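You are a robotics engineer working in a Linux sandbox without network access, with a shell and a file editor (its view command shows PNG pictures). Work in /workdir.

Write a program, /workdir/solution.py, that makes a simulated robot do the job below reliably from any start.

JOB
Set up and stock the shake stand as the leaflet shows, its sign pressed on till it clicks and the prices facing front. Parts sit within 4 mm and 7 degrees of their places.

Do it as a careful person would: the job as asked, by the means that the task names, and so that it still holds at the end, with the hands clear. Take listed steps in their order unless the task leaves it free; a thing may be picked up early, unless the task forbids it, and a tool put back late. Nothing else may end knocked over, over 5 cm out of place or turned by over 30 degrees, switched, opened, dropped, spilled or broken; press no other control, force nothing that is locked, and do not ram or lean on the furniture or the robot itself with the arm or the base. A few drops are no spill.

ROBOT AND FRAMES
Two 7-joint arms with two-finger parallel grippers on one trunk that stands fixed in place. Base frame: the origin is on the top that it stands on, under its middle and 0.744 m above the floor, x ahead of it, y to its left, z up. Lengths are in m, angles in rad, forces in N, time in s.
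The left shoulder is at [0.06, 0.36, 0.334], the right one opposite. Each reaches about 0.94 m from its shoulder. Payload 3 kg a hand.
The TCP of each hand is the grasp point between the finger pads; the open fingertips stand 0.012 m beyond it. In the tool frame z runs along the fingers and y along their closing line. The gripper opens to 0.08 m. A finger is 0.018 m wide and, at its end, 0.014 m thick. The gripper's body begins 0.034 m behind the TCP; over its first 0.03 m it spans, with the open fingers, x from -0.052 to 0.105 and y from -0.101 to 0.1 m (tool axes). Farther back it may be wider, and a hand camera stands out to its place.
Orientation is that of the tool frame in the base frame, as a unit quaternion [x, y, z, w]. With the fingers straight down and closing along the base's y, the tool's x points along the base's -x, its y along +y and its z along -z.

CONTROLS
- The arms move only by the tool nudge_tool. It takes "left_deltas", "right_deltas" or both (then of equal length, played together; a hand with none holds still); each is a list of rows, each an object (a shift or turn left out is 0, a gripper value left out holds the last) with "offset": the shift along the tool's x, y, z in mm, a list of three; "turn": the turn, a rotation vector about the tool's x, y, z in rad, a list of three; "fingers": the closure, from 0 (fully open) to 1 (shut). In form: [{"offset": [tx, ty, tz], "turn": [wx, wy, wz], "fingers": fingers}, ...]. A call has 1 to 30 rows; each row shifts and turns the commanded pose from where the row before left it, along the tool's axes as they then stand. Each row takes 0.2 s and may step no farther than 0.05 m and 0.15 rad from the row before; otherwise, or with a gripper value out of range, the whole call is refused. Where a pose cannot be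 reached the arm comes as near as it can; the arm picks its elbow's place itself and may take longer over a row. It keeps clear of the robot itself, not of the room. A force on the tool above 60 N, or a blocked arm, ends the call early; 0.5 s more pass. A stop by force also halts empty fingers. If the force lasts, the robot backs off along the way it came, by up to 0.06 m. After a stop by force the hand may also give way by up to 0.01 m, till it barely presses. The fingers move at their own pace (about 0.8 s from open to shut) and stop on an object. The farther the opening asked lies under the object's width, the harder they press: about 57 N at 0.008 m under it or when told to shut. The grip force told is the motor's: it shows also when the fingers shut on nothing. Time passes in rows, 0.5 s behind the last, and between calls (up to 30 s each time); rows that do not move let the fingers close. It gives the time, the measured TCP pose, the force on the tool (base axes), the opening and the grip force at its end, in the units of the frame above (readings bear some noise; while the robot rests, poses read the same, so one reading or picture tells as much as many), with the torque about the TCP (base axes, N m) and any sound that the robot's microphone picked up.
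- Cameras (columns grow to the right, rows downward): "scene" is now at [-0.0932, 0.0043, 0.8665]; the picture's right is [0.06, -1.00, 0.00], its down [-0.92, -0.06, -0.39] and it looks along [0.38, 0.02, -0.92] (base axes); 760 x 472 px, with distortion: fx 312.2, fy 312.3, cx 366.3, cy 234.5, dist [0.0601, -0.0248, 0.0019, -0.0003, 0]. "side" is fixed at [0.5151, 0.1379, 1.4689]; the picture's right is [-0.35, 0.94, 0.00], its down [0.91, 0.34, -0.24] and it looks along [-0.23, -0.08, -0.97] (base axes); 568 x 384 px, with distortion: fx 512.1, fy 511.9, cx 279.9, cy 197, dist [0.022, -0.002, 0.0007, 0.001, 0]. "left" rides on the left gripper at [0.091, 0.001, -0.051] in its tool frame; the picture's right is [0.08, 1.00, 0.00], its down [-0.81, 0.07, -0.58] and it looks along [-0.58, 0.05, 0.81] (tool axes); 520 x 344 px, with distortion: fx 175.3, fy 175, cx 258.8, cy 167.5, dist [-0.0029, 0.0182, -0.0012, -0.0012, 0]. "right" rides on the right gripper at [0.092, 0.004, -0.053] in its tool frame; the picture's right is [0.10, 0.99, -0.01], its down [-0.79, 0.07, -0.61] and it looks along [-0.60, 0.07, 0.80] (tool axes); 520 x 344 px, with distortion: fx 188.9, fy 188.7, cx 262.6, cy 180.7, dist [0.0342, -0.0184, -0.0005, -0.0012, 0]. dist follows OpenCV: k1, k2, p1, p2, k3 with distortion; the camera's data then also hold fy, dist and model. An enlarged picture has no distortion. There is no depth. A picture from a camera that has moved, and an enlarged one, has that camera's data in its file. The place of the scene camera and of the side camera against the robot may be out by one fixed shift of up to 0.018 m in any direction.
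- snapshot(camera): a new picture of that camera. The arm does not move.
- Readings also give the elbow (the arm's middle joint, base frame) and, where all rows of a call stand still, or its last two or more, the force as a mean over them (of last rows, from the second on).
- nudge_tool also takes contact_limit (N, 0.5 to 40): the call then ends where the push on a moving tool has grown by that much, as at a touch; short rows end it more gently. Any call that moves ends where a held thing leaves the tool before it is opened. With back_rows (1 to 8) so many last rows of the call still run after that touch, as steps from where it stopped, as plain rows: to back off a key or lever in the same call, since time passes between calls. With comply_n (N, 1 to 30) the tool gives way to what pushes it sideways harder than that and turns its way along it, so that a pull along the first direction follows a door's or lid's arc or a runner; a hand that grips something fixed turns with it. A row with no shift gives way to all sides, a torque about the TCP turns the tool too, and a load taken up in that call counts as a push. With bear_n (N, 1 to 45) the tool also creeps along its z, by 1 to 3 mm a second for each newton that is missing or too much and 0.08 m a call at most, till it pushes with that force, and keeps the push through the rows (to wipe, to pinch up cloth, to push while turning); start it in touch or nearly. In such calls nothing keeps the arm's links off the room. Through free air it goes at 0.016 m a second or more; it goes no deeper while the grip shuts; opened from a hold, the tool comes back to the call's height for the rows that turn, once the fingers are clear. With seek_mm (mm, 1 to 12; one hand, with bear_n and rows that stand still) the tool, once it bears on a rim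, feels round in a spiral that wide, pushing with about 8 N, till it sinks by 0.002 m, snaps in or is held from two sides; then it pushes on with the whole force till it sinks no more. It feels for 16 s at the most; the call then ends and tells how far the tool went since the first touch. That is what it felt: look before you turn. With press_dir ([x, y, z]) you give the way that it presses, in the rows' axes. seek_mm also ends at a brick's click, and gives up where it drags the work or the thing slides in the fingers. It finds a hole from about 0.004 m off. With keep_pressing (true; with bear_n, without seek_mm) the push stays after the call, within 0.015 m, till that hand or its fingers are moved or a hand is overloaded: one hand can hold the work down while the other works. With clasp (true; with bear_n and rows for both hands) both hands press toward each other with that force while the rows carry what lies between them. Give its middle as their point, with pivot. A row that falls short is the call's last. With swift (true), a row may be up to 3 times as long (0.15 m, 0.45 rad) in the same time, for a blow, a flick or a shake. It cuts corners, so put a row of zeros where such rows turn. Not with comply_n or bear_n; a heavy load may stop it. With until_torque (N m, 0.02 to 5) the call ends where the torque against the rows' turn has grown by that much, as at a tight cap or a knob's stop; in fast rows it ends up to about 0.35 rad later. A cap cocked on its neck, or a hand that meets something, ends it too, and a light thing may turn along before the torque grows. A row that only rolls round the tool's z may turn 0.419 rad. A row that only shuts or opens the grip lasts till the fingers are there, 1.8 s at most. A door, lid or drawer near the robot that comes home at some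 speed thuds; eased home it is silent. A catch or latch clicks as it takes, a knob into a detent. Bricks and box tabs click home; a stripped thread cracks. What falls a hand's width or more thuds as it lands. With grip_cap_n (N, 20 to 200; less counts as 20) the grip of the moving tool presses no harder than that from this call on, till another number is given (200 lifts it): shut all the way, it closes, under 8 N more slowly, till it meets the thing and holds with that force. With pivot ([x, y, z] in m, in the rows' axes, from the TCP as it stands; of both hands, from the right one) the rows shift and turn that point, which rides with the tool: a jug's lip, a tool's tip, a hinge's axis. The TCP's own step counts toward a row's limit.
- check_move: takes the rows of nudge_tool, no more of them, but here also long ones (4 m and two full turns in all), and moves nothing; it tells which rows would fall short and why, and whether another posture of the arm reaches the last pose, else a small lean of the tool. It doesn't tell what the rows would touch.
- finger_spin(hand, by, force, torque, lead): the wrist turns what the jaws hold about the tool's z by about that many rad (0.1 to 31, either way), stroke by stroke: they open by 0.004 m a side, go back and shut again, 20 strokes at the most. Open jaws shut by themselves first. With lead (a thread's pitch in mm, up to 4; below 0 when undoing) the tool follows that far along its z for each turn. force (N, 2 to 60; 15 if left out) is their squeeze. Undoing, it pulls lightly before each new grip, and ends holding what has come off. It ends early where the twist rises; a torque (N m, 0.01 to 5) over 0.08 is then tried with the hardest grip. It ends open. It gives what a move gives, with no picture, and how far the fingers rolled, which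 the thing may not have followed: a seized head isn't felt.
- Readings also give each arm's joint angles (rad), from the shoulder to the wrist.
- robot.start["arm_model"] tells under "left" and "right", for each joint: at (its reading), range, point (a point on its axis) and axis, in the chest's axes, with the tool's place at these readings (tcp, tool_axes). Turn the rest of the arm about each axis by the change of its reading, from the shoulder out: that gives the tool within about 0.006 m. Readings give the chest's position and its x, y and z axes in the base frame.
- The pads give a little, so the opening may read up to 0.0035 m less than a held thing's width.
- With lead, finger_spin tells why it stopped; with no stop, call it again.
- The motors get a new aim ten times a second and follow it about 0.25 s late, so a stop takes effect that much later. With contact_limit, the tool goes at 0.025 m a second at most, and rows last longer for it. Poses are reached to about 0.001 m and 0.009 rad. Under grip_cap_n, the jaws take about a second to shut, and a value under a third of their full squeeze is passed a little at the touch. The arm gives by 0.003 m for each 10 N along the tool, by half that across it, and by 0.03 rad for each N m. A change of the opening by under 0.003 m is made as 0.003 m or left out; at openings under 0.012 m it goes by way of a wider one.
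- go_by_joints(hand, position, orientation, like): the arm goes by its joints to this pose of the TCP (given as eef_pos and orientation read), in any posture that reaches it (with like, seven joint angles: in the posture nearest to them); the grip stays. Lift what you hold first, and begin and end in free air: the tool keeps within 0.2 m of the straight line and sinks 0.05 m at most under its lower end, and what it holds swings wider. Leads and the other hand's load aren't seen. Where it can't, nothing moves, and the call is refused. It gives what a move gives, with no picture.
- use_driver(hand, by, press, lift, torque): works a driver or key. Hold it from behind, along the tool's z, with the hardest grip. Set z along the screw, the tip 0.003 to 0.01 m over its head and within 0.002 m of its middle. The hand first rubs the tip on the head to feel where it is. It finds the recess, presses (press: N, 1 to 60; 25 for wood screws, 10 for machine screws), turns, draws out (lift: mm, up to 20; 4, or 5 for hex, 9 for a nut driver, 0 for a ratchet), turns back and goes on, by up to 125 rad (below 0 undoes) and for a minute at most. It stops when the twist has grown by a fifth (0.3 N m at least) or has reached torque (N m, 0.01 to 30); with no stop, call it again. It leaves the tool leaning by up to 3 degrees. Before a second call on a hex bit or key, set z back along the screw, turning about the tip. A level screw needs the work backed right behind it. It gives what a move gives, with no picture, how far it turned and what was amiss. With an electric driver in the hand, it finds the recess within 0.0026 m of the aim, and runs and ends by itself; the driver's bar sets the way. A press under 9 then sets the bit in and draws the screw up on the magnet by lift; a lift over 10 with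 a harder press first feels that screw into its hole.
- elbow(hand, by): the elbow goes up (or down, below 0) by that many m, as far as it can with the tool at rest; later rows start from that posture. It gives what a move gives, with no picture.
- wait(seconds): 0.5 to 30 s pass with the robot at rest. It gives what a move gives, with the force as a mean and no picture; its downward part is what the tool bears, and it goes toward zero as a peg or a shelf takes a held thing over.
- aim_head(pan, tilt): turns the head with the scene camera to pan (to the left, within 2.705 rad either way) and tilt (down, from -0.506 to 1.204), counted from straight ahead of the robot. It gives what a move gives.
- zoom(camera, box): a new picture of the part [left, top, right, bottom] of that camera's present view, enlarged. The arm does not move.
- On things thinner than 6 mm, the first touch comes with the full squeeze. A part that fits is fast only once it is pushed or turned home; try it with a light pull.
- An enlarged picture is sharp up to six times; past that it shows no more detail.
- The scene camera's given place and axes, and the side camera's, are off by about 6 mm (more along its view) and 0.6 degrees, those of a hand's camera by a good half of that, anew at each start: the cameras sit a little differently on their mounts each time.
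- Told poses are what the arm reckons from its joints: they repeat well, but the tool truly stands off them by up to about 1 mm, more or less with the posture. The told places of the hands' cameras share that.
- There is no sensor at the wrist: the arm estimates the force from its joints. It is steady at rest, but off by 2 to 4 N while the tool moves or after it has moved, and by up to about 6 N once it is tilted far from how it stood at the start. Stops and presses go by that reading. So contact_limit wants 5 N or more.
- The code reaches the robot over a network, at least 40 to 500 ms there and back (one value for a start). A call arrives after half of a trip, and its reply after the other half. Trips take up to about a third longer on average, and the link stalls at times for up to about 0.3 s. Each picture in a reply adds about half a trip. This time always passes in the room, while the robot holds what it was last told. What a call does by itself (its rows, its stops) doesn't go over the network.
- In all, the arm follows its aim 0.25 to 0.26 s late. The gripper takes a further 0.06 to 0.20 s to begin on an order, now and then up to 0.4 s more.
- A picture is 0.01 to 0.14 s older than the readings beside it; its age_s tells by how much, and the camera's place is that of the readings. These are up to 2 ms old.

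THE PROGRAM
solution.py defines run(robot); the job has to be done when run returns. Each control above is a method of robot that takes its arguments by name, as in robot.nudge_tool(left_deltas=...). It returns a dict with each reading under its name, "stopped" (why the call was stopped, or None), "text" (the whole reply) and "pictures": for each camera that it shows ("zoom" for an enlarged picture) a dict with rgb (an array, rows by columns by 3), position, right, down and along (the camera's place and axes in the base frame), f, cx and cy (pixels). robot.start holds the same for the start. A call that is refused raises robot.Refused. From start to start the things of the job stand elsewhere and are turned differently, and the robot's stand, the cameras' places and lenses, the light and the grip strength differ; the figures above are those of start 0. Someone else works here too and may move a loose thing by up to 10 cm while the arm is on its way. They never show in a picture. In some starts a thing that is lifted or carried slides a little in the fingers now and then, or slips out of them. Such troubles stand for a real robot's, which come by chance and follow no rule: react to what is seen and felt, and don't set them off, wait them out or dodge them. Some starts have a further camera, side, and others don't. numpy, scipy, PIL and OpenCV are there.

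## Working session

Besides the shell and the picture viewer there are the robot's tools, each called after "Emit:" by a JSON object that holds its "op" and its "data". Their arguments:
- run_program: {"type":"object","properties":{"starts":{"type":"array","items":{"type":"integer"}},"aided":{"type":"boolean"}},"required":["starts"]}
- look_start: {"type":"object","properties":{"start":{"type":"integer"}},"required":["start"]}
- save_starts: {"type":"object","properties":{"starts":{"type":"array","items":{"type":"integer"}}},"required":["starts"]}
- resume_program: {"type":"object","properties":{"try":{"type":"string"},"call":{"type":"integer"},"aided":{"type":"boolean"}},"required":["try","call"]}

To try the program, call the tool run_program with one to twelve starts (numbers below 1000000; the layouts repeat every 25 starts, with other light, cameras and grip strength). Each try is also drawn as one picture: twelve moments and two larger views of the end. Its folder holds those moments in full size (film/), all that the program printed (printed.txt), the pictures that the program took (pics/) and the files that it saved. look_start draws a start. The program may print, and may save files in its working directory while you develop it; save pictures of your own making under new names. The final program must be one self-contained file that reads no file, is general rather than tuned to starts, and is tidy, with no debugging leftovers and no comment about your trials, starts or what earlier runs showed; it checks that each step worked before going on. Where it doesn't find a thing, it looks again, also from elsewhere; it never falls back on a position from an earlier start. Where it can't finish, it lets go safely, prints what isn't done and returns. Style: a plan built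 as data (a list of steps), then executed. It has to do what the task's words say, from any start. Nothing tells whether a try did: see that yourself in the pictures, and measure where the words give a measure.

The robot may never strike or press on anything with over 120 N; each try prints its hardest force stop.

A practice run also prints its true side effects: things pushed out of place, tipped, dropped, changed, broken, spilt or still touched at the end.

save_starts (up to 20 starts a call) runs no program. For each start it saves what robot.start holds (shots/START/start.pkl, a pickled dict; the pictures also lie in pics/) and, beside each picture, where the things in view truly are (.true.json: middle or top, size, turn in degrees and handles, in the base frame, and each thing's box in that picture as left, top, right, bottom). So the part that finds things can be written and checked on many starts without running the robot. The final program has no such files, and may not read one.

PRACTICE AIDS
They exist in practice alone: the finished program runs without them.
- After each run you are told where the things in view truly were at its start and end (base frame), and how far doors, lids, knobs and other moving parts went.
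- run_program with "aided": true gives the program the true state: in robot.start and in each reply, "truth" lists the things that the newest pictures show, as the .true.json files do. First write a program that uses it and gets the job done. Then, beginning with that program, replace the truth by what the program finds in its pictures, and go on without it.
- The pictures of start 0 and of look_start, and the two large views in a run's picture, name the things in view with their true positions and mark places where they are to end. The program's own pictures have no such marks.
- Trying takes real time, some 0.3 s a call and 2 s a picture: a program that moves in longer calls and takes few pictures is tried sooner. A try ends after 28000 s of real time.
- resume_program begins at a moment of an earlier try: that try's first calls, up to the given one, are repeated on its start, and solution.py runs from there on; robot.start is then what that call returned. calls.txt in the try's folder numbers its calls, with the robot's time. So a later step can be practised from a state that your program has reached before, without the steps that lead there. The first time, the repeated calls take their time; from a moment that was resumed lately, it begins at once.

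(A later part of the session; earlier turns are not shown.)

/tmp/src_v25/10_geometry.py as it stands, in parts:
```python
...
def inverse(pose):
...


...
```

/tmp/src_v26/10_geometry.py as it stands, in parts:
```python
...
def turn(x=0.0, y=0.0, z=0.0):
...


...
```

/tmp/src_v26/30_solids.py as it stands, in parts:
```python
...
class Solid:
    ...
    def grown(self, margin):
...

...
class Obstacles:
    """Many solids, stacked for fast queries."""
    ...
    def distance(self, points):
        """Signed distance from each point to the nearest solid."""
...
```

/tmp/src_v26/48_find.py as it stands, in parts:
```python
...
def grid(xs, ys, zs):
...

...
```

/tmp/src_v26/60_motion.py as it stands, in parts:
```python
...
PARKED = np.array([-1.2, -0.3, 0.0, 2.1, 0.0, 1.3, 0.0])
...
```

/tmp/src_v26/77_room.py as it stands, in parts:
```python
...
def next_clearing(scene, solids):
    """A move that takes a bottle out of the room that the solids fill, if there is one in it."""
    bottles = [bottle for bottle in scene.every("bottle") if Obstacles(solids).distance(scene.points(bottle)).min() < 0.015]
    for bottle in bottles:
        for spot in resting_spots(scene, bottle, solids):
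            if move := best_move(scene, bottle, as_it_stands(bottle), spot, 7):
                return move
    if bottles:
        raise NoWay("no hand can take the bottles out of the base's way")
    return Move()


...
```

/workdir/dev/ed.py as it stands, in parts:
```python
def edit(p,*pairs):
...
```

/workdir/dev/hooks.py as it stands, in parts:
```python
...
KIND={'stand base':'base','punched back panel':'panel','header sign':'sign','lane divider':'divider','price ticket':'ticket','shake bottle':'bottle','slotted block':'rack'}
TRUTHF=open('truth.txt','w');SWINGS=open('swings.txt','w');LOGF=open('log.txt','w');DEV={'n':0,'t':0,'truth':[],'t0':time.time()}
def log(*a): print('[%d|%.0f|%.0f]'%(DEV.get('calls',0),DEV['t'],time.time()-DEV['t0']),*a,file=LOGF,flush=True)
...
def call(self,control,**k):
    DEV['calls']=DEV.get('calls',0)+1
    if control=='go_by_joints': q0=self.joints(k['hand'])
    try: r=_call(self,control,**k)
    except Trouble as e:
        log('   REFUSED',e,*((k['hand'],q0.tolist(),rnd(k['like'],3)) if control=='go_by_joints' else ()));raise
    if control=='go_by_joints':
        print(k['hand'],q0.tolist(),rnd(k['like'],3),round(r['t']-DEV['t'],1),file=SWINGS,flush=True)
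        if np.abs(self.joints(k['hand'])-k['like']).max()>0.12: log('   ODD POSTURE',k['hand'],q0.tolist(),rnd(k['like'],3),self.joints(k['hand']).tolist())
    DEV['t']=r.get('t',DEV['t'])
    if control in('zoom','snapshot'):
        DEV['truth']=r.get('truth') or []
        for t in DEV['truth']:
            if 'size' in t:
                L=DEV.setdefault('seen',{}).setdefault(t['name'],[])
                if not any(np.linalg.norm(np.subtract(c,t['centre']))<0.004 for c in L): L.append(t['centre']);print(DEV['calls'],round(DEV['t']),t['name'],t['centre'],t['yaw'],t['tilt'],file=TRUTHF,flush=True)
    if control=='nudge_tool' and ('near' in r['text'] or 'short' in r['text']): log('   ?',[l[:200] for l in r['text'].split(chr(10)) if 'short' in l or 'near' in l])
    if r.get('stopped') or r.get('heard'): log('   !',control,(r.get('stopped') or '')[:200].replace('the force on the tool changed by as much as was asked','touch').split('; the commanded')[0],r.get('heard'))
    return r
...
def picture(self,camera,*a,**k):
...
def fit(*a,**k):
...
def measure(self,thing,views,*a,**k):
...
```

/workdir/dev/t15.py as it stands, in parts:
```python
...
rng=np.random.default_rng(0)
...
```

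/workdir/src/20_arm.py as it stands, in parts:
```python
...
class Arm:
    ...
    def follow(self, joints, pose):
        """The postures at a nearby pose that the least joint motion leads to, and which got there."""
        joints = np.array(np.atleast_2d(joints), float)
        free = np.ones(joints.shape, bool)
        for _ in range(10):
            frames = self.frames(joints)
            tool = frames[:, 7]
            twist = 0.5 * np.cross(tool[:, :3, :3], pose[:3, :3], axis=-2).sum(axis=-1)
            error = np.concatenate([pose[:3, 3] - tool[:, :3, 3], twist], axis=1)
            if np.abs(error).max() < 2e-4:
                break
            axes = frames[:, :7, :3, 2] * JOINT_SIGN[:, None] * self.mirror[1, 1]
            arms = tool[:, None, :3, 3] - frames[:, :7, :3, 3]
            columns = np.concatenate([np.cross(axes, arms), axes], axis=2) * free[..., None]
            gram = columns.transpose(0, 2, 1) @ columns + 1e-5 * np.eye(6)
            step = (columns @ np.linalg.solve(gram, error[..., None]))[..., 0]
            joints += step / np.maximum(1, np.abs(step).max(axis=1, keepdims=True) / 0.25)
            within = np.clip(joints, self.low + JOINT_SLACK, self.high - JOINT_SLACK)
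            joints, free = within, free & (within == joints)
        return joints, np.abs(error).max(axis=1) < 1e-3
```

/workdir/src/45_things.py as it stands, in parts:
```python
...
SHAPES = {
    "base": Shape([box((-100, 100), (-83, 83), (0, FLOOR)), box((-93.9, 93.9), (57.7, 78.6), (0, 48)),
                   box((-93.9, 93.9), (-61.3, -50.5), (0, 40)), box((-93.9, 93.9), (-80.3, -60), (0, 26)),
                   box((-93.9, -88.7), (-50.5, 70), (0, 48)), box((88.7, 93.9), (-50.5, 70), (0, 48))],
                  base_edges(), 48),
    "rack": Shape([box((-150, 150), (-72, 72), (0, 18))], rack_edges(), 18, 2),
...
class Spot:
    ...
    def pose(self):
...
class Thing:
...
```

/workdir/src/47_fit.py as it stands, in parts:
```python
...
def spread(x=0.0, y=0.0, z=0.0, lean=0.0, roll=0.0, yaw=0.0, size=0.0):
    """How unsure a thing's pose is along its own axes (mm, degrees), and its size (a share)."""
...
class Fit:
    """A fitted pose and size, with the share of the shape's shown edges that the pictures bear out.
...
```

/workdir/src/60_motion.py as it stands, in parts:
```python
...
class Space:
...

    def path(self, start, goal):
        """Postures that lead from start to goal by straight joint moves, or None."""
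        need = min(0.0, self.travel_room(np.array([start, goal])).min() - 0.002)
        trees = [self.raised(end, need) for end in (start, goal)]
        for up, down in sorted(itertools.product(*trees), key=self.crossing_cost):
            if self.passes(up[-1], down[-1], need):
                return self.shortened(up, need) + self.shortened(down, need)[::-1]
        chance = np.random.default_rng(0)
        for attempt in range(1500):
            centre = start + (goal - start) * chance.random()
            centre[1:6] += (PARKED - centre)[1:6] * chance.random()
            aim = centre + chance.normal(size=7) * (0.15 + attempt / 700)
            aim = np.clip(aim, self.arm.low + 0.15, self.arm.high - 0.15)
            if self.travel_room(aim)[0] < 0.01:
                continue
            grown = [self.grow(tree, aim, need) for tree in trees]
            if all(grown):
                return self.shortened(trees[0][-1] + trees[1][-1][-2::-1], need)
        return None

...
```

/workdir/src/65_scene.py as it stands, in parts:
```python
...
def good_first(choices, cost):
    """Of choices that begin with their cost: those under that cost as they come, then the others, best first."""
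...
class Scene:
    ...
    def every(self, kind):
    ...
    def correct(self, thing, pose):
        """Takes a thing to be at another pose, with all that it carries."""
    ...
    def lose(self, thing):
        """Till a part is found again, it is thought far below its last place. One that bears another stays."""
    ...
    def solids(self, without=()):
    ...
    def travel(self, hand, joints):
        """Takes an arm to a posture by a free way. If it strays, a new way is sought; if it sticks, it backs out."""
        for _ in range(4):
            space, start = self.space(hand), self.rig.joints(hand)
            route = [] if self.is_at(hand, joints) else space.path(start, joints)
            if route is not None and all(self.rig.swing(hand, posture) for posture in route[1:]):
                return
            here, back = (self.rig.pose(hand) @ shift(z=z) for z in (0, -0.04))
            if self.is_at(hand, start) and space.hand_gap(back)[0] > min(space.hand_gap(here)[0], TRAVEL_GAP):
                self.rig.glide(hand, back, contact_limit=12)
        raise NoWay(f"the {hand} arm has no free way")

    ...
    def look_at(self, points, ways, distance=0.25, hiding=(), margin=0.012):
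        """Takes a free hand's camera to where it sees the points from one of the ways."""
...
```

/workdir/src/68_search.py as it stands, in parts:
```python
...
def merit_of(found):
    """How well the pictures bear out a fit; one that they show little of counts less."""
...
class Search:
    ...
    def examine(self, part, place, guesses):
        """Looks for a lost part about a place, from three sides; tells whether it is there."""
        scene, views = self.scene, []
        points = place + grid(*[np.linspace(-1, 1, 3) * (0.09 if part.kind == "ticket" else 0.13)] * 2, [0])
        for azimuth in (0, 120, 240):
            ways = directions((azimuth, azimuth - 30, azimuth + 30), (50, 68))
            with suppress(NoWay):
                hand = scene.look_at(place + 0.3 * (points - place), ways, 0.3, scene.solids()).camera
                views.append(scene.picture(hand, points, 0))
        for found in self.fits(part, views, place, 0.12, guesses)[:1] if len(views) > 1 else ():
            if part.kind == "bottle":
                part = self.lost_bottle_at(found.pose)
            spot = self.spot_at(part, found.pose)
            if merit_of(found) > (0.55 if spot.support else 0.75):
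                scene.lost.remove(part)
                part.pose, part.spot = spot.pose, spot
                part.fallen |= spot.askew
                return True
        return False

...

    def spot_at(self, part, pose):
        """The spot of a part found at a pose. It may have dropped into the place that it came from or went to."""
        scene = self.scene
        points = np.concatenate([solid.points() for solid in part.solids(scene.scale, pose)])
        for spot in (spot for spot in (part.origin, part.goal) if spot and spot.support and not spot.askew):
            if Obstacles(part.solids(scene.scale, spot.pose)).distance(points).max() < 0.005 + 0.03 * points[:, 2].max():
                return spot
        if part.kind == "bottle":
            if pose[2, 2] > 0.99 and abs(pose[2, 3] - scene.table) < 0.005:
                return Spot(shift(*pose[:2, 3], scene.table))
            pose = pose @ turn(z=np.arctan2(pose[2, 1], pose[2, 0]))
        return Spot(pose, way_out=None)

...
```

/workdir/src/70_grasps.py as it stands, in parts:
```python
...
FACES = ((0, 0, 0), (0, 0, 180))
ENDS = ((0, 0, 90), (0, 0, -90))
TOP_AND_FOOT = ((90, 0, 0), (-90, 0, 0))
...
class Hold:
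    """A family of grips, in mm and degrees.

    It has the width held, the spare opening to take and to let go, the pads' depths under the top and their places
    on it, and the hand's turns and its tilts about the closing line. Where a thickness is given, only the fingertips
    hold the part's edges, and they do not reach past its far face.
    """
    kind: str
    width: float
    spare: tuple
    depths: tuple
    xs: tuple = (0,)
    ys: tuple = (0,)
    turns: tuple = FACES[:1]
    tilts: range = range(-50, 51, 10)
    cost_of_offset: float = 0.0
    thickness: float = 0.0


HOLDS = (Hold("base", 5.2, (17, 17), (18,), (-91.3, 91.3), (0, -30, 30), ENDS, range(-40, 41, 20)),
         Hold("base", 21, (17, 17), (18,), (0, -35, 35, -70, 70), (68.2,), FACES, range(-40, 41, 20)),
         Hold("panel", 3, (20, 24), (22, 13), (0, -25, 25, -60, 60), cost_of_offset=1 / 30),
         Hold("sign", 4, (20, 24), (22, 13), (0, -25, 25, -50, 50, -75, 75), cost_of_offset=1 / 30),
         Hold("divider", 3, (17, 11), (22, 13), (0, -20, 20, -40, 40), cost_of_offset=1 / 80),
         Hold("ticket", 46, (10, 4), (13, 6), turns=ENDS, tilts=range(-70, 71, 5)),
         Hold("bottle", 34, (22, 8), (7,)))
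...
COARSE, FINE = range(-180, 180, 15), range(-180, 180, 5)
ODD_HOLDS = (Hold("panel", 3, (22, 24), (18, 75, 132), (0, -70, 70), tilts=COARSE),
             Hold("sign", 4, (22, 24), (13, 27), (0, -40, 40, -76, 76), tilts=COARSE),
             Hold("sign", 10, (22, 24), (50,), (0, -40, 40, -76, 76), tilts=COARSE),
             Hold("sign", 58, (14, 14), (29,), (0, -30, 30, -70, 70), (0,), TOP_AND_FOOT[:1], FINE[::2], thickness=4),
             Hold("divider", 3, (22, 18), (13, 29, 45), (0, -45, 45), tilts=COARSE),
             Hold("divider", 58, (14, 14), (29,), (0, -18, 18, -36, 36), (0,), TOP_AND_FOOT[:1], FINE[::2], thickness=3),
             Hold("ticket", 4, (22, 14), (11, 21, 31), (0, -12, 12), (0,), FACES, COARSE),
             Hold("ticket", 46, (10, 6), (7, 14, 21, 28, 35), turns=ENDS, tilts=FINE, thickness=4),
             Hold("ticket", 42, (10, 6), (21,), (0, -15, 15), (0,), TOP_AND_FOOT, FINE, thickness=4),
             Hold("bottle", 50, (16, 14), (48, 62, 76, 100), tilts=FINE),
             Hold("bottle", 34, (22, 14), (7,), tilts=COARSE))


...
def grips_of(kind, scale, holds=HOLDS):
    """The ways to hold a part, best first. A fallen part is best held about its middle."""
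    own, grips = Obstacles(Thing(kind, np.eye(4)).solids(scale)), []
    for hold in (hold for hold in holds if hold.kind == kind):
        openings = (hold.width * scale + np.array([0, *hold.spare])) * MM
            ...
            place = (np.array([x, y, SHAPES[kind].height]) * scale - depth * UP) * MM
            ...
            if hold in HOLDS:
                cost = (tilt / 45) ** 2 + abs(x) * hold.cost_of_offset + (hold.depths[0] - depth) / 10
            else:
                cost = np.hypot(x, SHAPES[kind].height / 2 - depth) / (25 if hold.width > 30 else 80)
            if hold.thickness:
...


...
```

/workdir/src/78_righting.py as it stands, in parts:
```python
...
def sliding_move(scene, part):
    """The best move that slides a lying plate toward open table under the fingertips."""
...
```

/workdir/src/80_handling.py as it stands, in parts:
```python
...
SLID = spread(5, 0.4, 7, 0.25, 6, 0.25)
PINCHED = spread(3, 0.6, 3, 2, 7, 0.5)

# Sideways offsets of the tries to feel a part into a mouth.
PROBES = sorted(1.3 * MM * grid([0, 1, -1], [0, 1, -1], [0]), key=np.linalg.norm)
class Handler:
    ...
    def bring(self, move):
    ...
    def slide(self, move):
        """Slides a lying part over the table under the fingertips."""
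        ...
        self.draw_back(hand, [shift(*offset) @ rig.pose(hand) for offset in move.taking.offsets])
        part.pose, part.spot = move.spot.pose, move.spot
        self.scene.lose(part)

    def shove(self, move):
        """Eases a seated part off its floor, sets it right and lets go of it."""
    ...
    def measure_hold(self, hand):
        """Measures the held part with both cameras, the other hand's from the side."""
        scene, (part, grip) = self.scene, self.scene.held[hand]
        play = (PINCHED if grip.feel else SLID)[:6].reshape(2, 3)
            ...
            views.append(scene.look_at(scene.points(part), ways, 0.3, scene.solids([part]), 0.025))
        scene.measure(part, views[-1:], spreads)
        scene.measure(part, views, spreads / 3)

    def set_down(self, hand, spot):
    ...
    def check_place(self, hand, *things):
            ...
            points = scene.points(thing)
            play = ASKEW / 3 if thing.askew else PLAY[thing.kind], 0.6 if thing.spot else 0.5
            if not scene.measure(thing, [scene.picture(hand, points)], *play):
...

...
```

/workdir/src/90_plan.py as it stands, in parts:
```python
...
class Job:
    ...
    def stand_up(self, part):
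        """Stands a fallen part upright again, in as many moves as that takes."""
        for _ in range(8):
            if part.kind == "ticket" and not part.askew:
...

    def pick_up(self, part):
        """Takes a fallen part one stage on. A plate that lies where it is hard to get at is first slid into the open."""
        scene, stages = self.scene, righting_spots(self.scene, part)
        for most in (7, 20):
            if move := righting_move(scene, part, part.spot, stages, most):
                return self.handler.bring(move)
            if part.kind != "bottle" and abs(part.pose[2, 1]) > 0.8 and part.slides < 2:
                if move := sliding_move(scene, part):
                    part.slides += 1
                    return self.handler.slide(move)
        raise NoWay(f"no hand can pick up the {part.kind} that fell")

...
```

```bash
cd /workdir && cp -r src /tmp/src_v27 && cat > /tmp/e.py <<'E'
exec(open('/workdir/dev/ed.py').read())
edit('60_motion.py',('''    def path(self, start, goal):
        """Postures that lead from start to goal by straight joint moves, or None."""
''','''    def route(self, start, goal):
        """A path from start to goal, if need be by way of the parked posture; or None."""
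        if direct := self.path(start, goal):
            return direct
        out, back = self.path(start, PARKED), self.path(PARKED, goal)
        return out and back and out + back[1:]

    def path(self, start, goal):
        """Postures that lead from start to goal by straight joint moves, or None."""
'''))
edit('65_scene.py',('space.path(start, joints)','space.route(start, joints)'))
edit('70_grasps.py',
('''ODD_HOLDS = (Hold("panel", 3, (22, 24), (18, 75, 132), (0, -70, 70), tilts=COARSE),
             Hold("sign", 4, (22, 24), (13, 27), (0, -40, 40, -76, 76), tilts=COARSE),
             Hold("sign", 10, (22, 24), (50,), (0, -40, 40, -76, 76), tilts=COARSE),
             Hold("sign", 58, (14, 14), (29,), (0, -30, 30, -70, 70), (0,), TOP_AND_FOOT[:1], FINE[::2], thickness=4),
             Hold("divider", 3, (22, 18), (13, 29, 45), (0, -45, 45), tilts=COARSE),
             Hold("divider", 58, (14, 14), (29,), (0, -18, 18, -36, 36), (0,), TOP_AND_FOOT[:1], FINE[::2], thickness=3),
             Hold("ticket", 4, (22, 14), (11, 21, 31), (0, -12, 12), (0,), FACES, COARSE),
             Hold("ticket", 46, (10, 6), (7, 14, 21, 28, 35), turns=ENDS, tilts=FINE, thickness=4),
             Hold("ticket", 42, (10, 6), (21,), (0, -15, 15), (0,), TOP_AND_FOOT, FINE, thickness=4),
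             Hold("bottle", 50, (16, 14), (48, 62, 76, 100), tilts=FINE),
             Hold("bottle", 34, (22, 14), (7,), tilts=COARSE))
''','''ODD_HOLDS = (Hold("panel", 3, (22, 24), (18, 75, 132), (0, -70, 70), tilts=COARSE, lever=80),
             Hold("sign", 4, (22, 24), (13, 27), (0, -40, 40, -58, 58, -76, 76), tilts=COARSE, lever=40),
             Hold("sign", 10, (22, 24), (50,), (0, -40, 40, -76, 76), tilts=COARSE, lever=40),
             Hold("sign", 58, (14, 14), (29,), (0, -14, 14), (0,), TOP_AND_FOOT[:1], FINE[::2], 10, thickness=4),
             Hold("divider", 3, (22, 18), (13, 29, 45), (0, -45, 45), tilts=COARSE, lever=60),
             Hold("divider", 58, (14, 14), (29,), (0, -18, 18, -36, 36), (0,), TOP_AND_FOOT[:1], FINE[::2], 25, 3),
             Hold("ticket", 4, (22, 14), (11, 21, 31), (0, -12, 12), (0,), FACES, COARSE, 35),
             Hold("ticket", 46, (10, 6), (7, 14, 21, 28, 35), (0,), (0,), ENDS, FINE, 18, thickness=4),
             Hold("ticket", 42, (10, 6), (21,), (0, -15, 15), (0,), TOP_AND_FOOT, FINE, 18, thickness=4),
             Hold("bottle", 50, (16, 14), (48, 62, 76, 100), tilts=FINE, lever=25),
             Hold("bottle", 34, (22, 14), (7,), tilts=COARSE, lever=37))
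'''),
('''HOLDS = (Hold("base", 5.2, (17, 17), (18,), (-91.3, 91.3), (0, -30, 30), ENDS, range(-40, 41, 20)),
         Hold("base", 21, (17, 17), (18,), (0, -35, 35, -70, 70), (68.2,), FACES, range(-40, 41, 20)),
         Hold("panel", 3, (20, 24), (22, 13), (0, -25, 25, -60, 60), cost_of_offset=1 / 30),
         Hold("sign", 4, (20, 24), (22, 13), (0, -25, 25, -50, 50, -75, 75), cost_of_offset=1 / 30),
         Hold("divider", 3, (17, 11), (22, 13), (0, -20, 20, -40, 40), cost_of_offset=1 / 80),
''','''HOLDS = (Hold("base", 5.2, (17, 17), (18,), (-91.3, 91.3), (0, -30, 30), ENDS, range(-40, 41, 20)),
         Hold("base", 21, (17, 17), (18,), (0, -35, 35, -70, 70), (68.2,), FACES, range(-40, 41, 20)),
         Hold("panel", 3, (20, 24), (22, 13), (0, -25, 25, -60, 60), lever=30),
         Hold("sign", 4, (20, 24), (22, 13), (0, -25, 25, -50, 50, -75, 75), lever=30),
         Hold("divider", 3, (17, 11), (22, 13), (0, -20, 20, -40, 40), lever=80),
'''),
('''    cost_of_offset: float = 0.0
''','''    lever: float = np.inf
'''),
('''    on it, and the hand's turns and its tilts about the closing line. Where a thickness is given, only the fingertips
    hold the part's edges, and they do not reach past its far face.
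''','''    on it, the hand's turns and its tilts about the closing line, and the lever at which the part's weight begins to
    tell. Where a thickness is given, only the fingertips hold the part's edges, and do not reach past its far face.
'''),
('abs(x) * hold.cost_of_offset','abs(x) / hold.lever'),
('''cost = np.hypot(x, SHAPES[kind].height / 2 - depth) / (25 if hold.width > 30 else 80)''',
 '''cost = (np.hypot(x, SHAPES[kind].height / 2 - depth) / hold.lever) ** 2'''),
)
edit('80_handling.py',
('''        scene.measure(part, views[-1:], spreads)
        scene.measure(part, views, spreads / 3)
''','''
        def fitted(swing):
            found = Fit(self.rig.pose(hand) @ turn(y=swing) @ inverse(grip.pose), scene.scale)
            for some, share in ((views[-1:], 1), (views, 1 / 3)):
                found = fit(some, part.shape, found.pose, scene.scale, share * spreads, scene.solids([part]))
            return 0.2 * abs(swing) - merit_of(found), found

        _, best = next(good_first(map(fitted, SWINGS), -0.7))
        if best.share > 0.6 and best.firmness > 0.3:
            scene.correct(part, best.pose)
'''),
('''        """Measures the held part with both cameras, the other hand's from the side."""
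''','''        """Measures the held part with both cameras, the other hand's from the side. It may have swung on the pads."""
'''),
('''PINCHED = spread(3, 0.6, 3, 2, 7, 0.5)
''','''PINCHED = spread(3, 0.6, 3, 2, 7, 0.5)
SWINGS = np.radians(sorted(range(-72, 73, 12), key=abs))
'''),
('ASKEW / 3 if thing.askew','ASKEW / 10 if thing.askew'),
('''        part.pose, part.spot = move.spot.pose, move.spot
        self.scene.lose(part)
''','''        part.pose, part.spot = move.spot.pose, move.spot
        part.slides += 1
        self.scene.lose(part)
'''),
)
edit('90_plan.py',
('''            if part.kind != "bottle" and abs(part.pose[2, 1]) > 0.8 and part.slides < 2:
                if move := sliding_move(scene, part):
                    part.slides += 1
                    return self.handler.slide(move)
''','''            if part.kind != "bottle" and abs(part.pose[2, 1]) > 0.8 and part.slides < slides:
                if move := sliding_move(scene, part):
                    return self.handler.slide(move)
'''),('for most in (7, 20):','for most, slides in ((7, 3), (20, 5)):'),('for _ in range(8):','for _ in range(10):'))
edit('68_search.py',
('''        points = place + grid(*[np.linspace(-1, 1, 3) * (0.09 if part.kind == "ticket" else 0.13)] * 2, [0])
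''','''        middle = np.maximum(place, (-np.inf, -np.inf, scene.table + 0.022))
        field_of_view = grid(*[np.linspace(-1, 1, 3) * (0.09 if part.kind == "ticket" else 0.13)] * 2, [0])
'''),
('''                hand = scene.look_at(place + 0.3 * (points - place), ways, 0.3, scene.solids()).camera
                views.append(scene.picture(hand, points, 0))
''','''                hand = scene.look_at(middle + 0.3 * field_of_view, ways, 0.3, scene.solids()).camera
                views.append(scene.picture(hand, middle + field_of_view, 0))
'''),
('''            spot = self.spot_at(part, found.pose)
            if merit_of(found) > (0.55 if spot.support else 0.75):
                scene.lost.remove(part)
''','''            if merit_of(found) > (0.55 if self.own_spots_at(part, found.pose) else 0.75):
                spot = self.spot_at(part, found.pose)
                scene.lost.remove(part)
'''),
('''    def spot_at(self, part, pose):
        """The spot of a part found at a pose. It may have dropped into the place that it came from or went to."""
        scene = self.scene
        points = np.concatenate([solid.points() for solid in part.solids(scene.scale, pose)])
        for spot in (spot for spot in (part.origin, part.goal) if spot and spot.support and not spot.askew):
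            if Obstacles(part.solids(scene.scale, spot.pose)).distance(points).max() < 0.005 + 0.03 * points[:, 2].max():
                return spot
''','''    def own_spots_at(self, part, pose):
        """Of the spots that a part came from and went to, those that a pose agrees with."""
        points = self.scene.points(Thing(part.kind, pose))
        play = 0.005 + 0.03 * points[:, 2].max()
        return [spot for spot in (part.origin, part.goal)
                if spot and Obstacles(part.solids(self.scene.scale, spot.pose)).distance(points).max() < play]

    def spot_at(self, part, pose):
        """The spot of a part found at a pose. It may have dropped into the place that it came from or went to."""
        scene = self.scene
        for spot in self.own_spots_at(part, pose):
            if spot.support and not spot.askew:
                return spot
'''))
E
python /tmp/e.py && sed -i 's/SWINGS=open/SWF=open/; s/file=SWINGS/file=SWF/' dev/hooks.py && cat dev/off.py | head -30; grep -n "def points" -A12 src/30_solids.py; (OMP_NUM_THREADS=1 timeout 550 python dev/t40.py sign > /tmp/o1.txt 2>&1 & OMP_NUM_THREADS=1 timeout 550 python dev/t40.py bottle > /tmp/o2.txt 2>&1; wait); cat /tmp/o1.txt /tmp/o2.txt | cut -c1-260
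```

```text
import sys,glob,pickle,time; sys.path[:0]=['/workdir/dev','/workdir']
exec(''.join(open(f).read() for f in sorted(glob.glob('/workdir/src/*.py'))))
from tools import truth
class Fake:
    Refused=Exception
    def __init__(s,k): s.start=pickle.load(open(f'/workdir/shots/{k}/start.pkl','rb'))
22:    def points(self, spacing=0.025):
23-        """Points spread over the solid."""
24-        xs, ys, zs = (np.linspace(-h, h, int(2 * h / spacing) + 2) for h in self.half)
25-        if self.round:
26-            ring = np.linspace(0, 2 * np.pi, 10, endpoint=False)
27-            grid = [(self.half[0] * np.cos(a), self.half[0] * np.sin(a), z) for a in ring for z in zs]
28-        else:
29-            grid = list(itertools.product(xs, ys, zs))
30-        return apply(self.pose, grid)
31-
32-
33-def box(xs, ys, zs):
34-    """A box from its spans in mm."""
0 26 sign [202.0, 528.0] 94 | L w58 at[-1.0, 17.0, 29.0] tilt20->end c3.9 ; L w4 at[1.0, 0.0, 48.0] tilt60->up c3.1 40s
8 28 sign [400.0, 432.0] 94 | L w57 at[1.0, -17.0, 28.0] tilt20->end c1.4 ; L w4 at[-59.0, 0.0, 47.0] tilt60->up c2.8 27s
17 29 sign [261.0, 354.0] 0 | L w4 at[-41.0, 0.0, 35.0] tilt0->up c3.2 11s
33 34 sign [308.0, 403.0] 0 | R w4 at[1.0, 0.0, 46.0] tilt30->up c0.6 13s
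41 37 sign [403.0, 257.0] 94 | L w62 at[1.0, -17.0, 33.0] tilt21->end c0.6 ; R w4 at[44.0, 0.0, 51.0] tilt60->up c2.5 25s
5 26 bottle [276.0, -18.0] 90 | R w50 at[6.0, 0.0, 21.0] tilt25->flat(T) c2.9 ; L w50 at[7.0, 0.0, 64.0] tilt10->up(T) c1.2 38s
7 26 bottle [160.0, -243.0] 90 | L w34 at[3.0, 0.0, 117.0] tilt0->up(T) c3.9 8s
15 28 bottle [328.0, -77.0] 89 | L w49 at[-6.0, 0.0, 65.0] tilt34->up(T) c0.7 20s
22 29 bottle [441.0, -36.0] 90 | XXX 4s
23 29 bottle [534.0, 124.0] 90 | L w51 at[-6.0, 0.0, 61.0] tilt25->flat(T) c0.3 ; L w51 at[-6.0, 0.0, 68.0] tilt35->up(T) c0.9 31s
40 34 bottle [299.0, -157.0] 89 | R w49 at[7.0, 0.0, 60.0] tilt14->up(T) c2.4 8s
48 37 bottle [257.0, -270.0] 90 | L w53 at[6.0, 0.0, 73.0] tilt30->up(T) c1.2 9s
```

```bash
cd /workdir && cat dev/t41.py; OMP_NUM_THREADS=1 python dev/t41.py 22 5 4 2>&1 | tail -3
```

```text
exec(open('/workdir/dev/ld.py').read())
ims=[]
for i,k,kind,n,pose in pickle.load(open('/workdir/dev/fallen.pkl','rb')):
    if str(i) not in sys.argv[1:]: continue
    v=ldv(rundir(33,k),n+1);v.n=i;ims.append(draw(v,[(SHAPES[kind],pose,v.d['scale'])],1))
    print(i,rnd(pose[:3,3]/MM),rnd(v.d['table']/MM),rnd(pose[2,:3],2))
mont(ims,'/tmp/m.png',3)
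4 [180.3, 400.8, 9.1] -1.1 [0.38, 0.92, 0.0]
5 [275.9, -18.2, 23.1] -1.1 [-0.16, 0.99, -0.01]
22 [441.5, -35.9, 17.1] -7.5 [-0.97, 0.24, 0.01]
```

View /tmp/m.png

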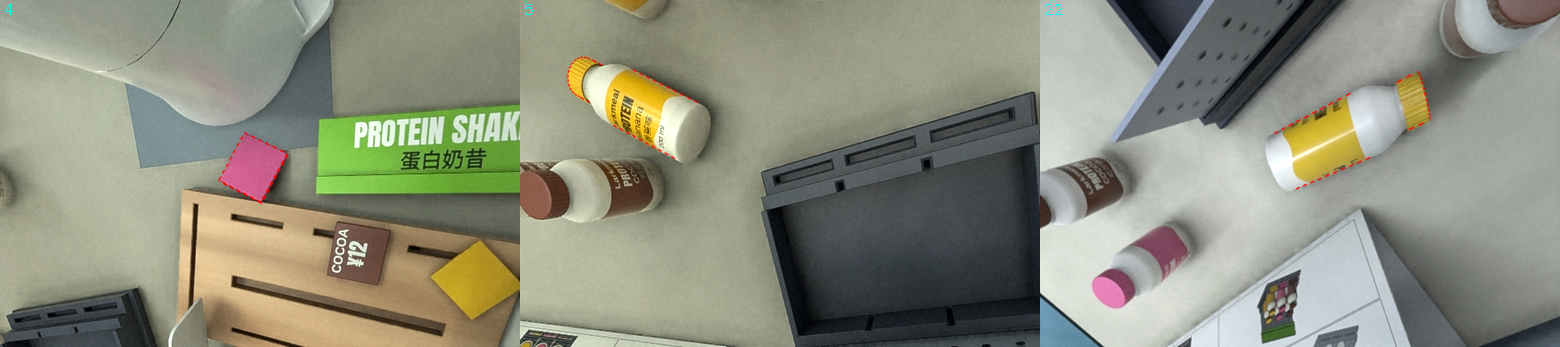

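```bash
cd /workdir && cat > /tmp/e.py <<'E'
exec(open('/workdir/dev/ed.py').read())
edit('77_room.py',('''    """A move that takes a bottle out of the room that the solids fill, if there is one in it."""
    bottles = [bottle for bottle in scene.every("bottle") if Obstacles(solids).distance(scene.points(bottle)).min() < 0.015]
''','''    """A move that takes a loose bottle out of the room that the solids fill, if one stands in it."""
    bottles = [bottle for bottle in scene.every("bottle") if not (bottle.seat or bottle.askew)
               and Obstacles(solids).distance(scene.points(bottle)).min() < 0.015]
'''))
edit('90_plan.py',('''        """Takes a fallen part one stage on. A plate that lies where it is hard to get at is first slid into the open."""
''','''        """Takes a fallen part one stage on. If it is hard to get at, slides it into the open or moves bottles away."""
'''),('''                    return self.handler.slide(move)
''','''                    return self.handler.slide(move)
            with suppress(NoWay):
                move = next_clearing(scene, [solid.grown(0.08) for solid in part.solids(scene.scale)])
            if move:
                return self.handler.bring(move)
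'''))
E
python /tmp/e.py; cat > /tmp/x.py <<'E'
WANT=lambda rng:{'sign':[rng.random()<.25],'bottle':[0]*rng.integers(3)+[1,0,1],'ticket':[0]*rng.integers(2)+[1,1]}
E
OMP_NUM_THREADS=1 timeout 550 python dev/t40.py 5 22 | cut -c1-200; ./mk dev/x3.py /tmp/x.py
```

```text
5 26 bottle [276.0, -18.0] 90 | R w50 at[6.0, 0.0, 21.0] tilt25->flat(T) c2.9 ; L w50 at[7.0, 0.0, 64.0] tilt10->up(T) c1.2 34s
22 29 bottle [441.0, -36.0] 90 | L w35 at[-0.0, 0.0, 122.0] tilt0->up(T) c0.7 2s
```

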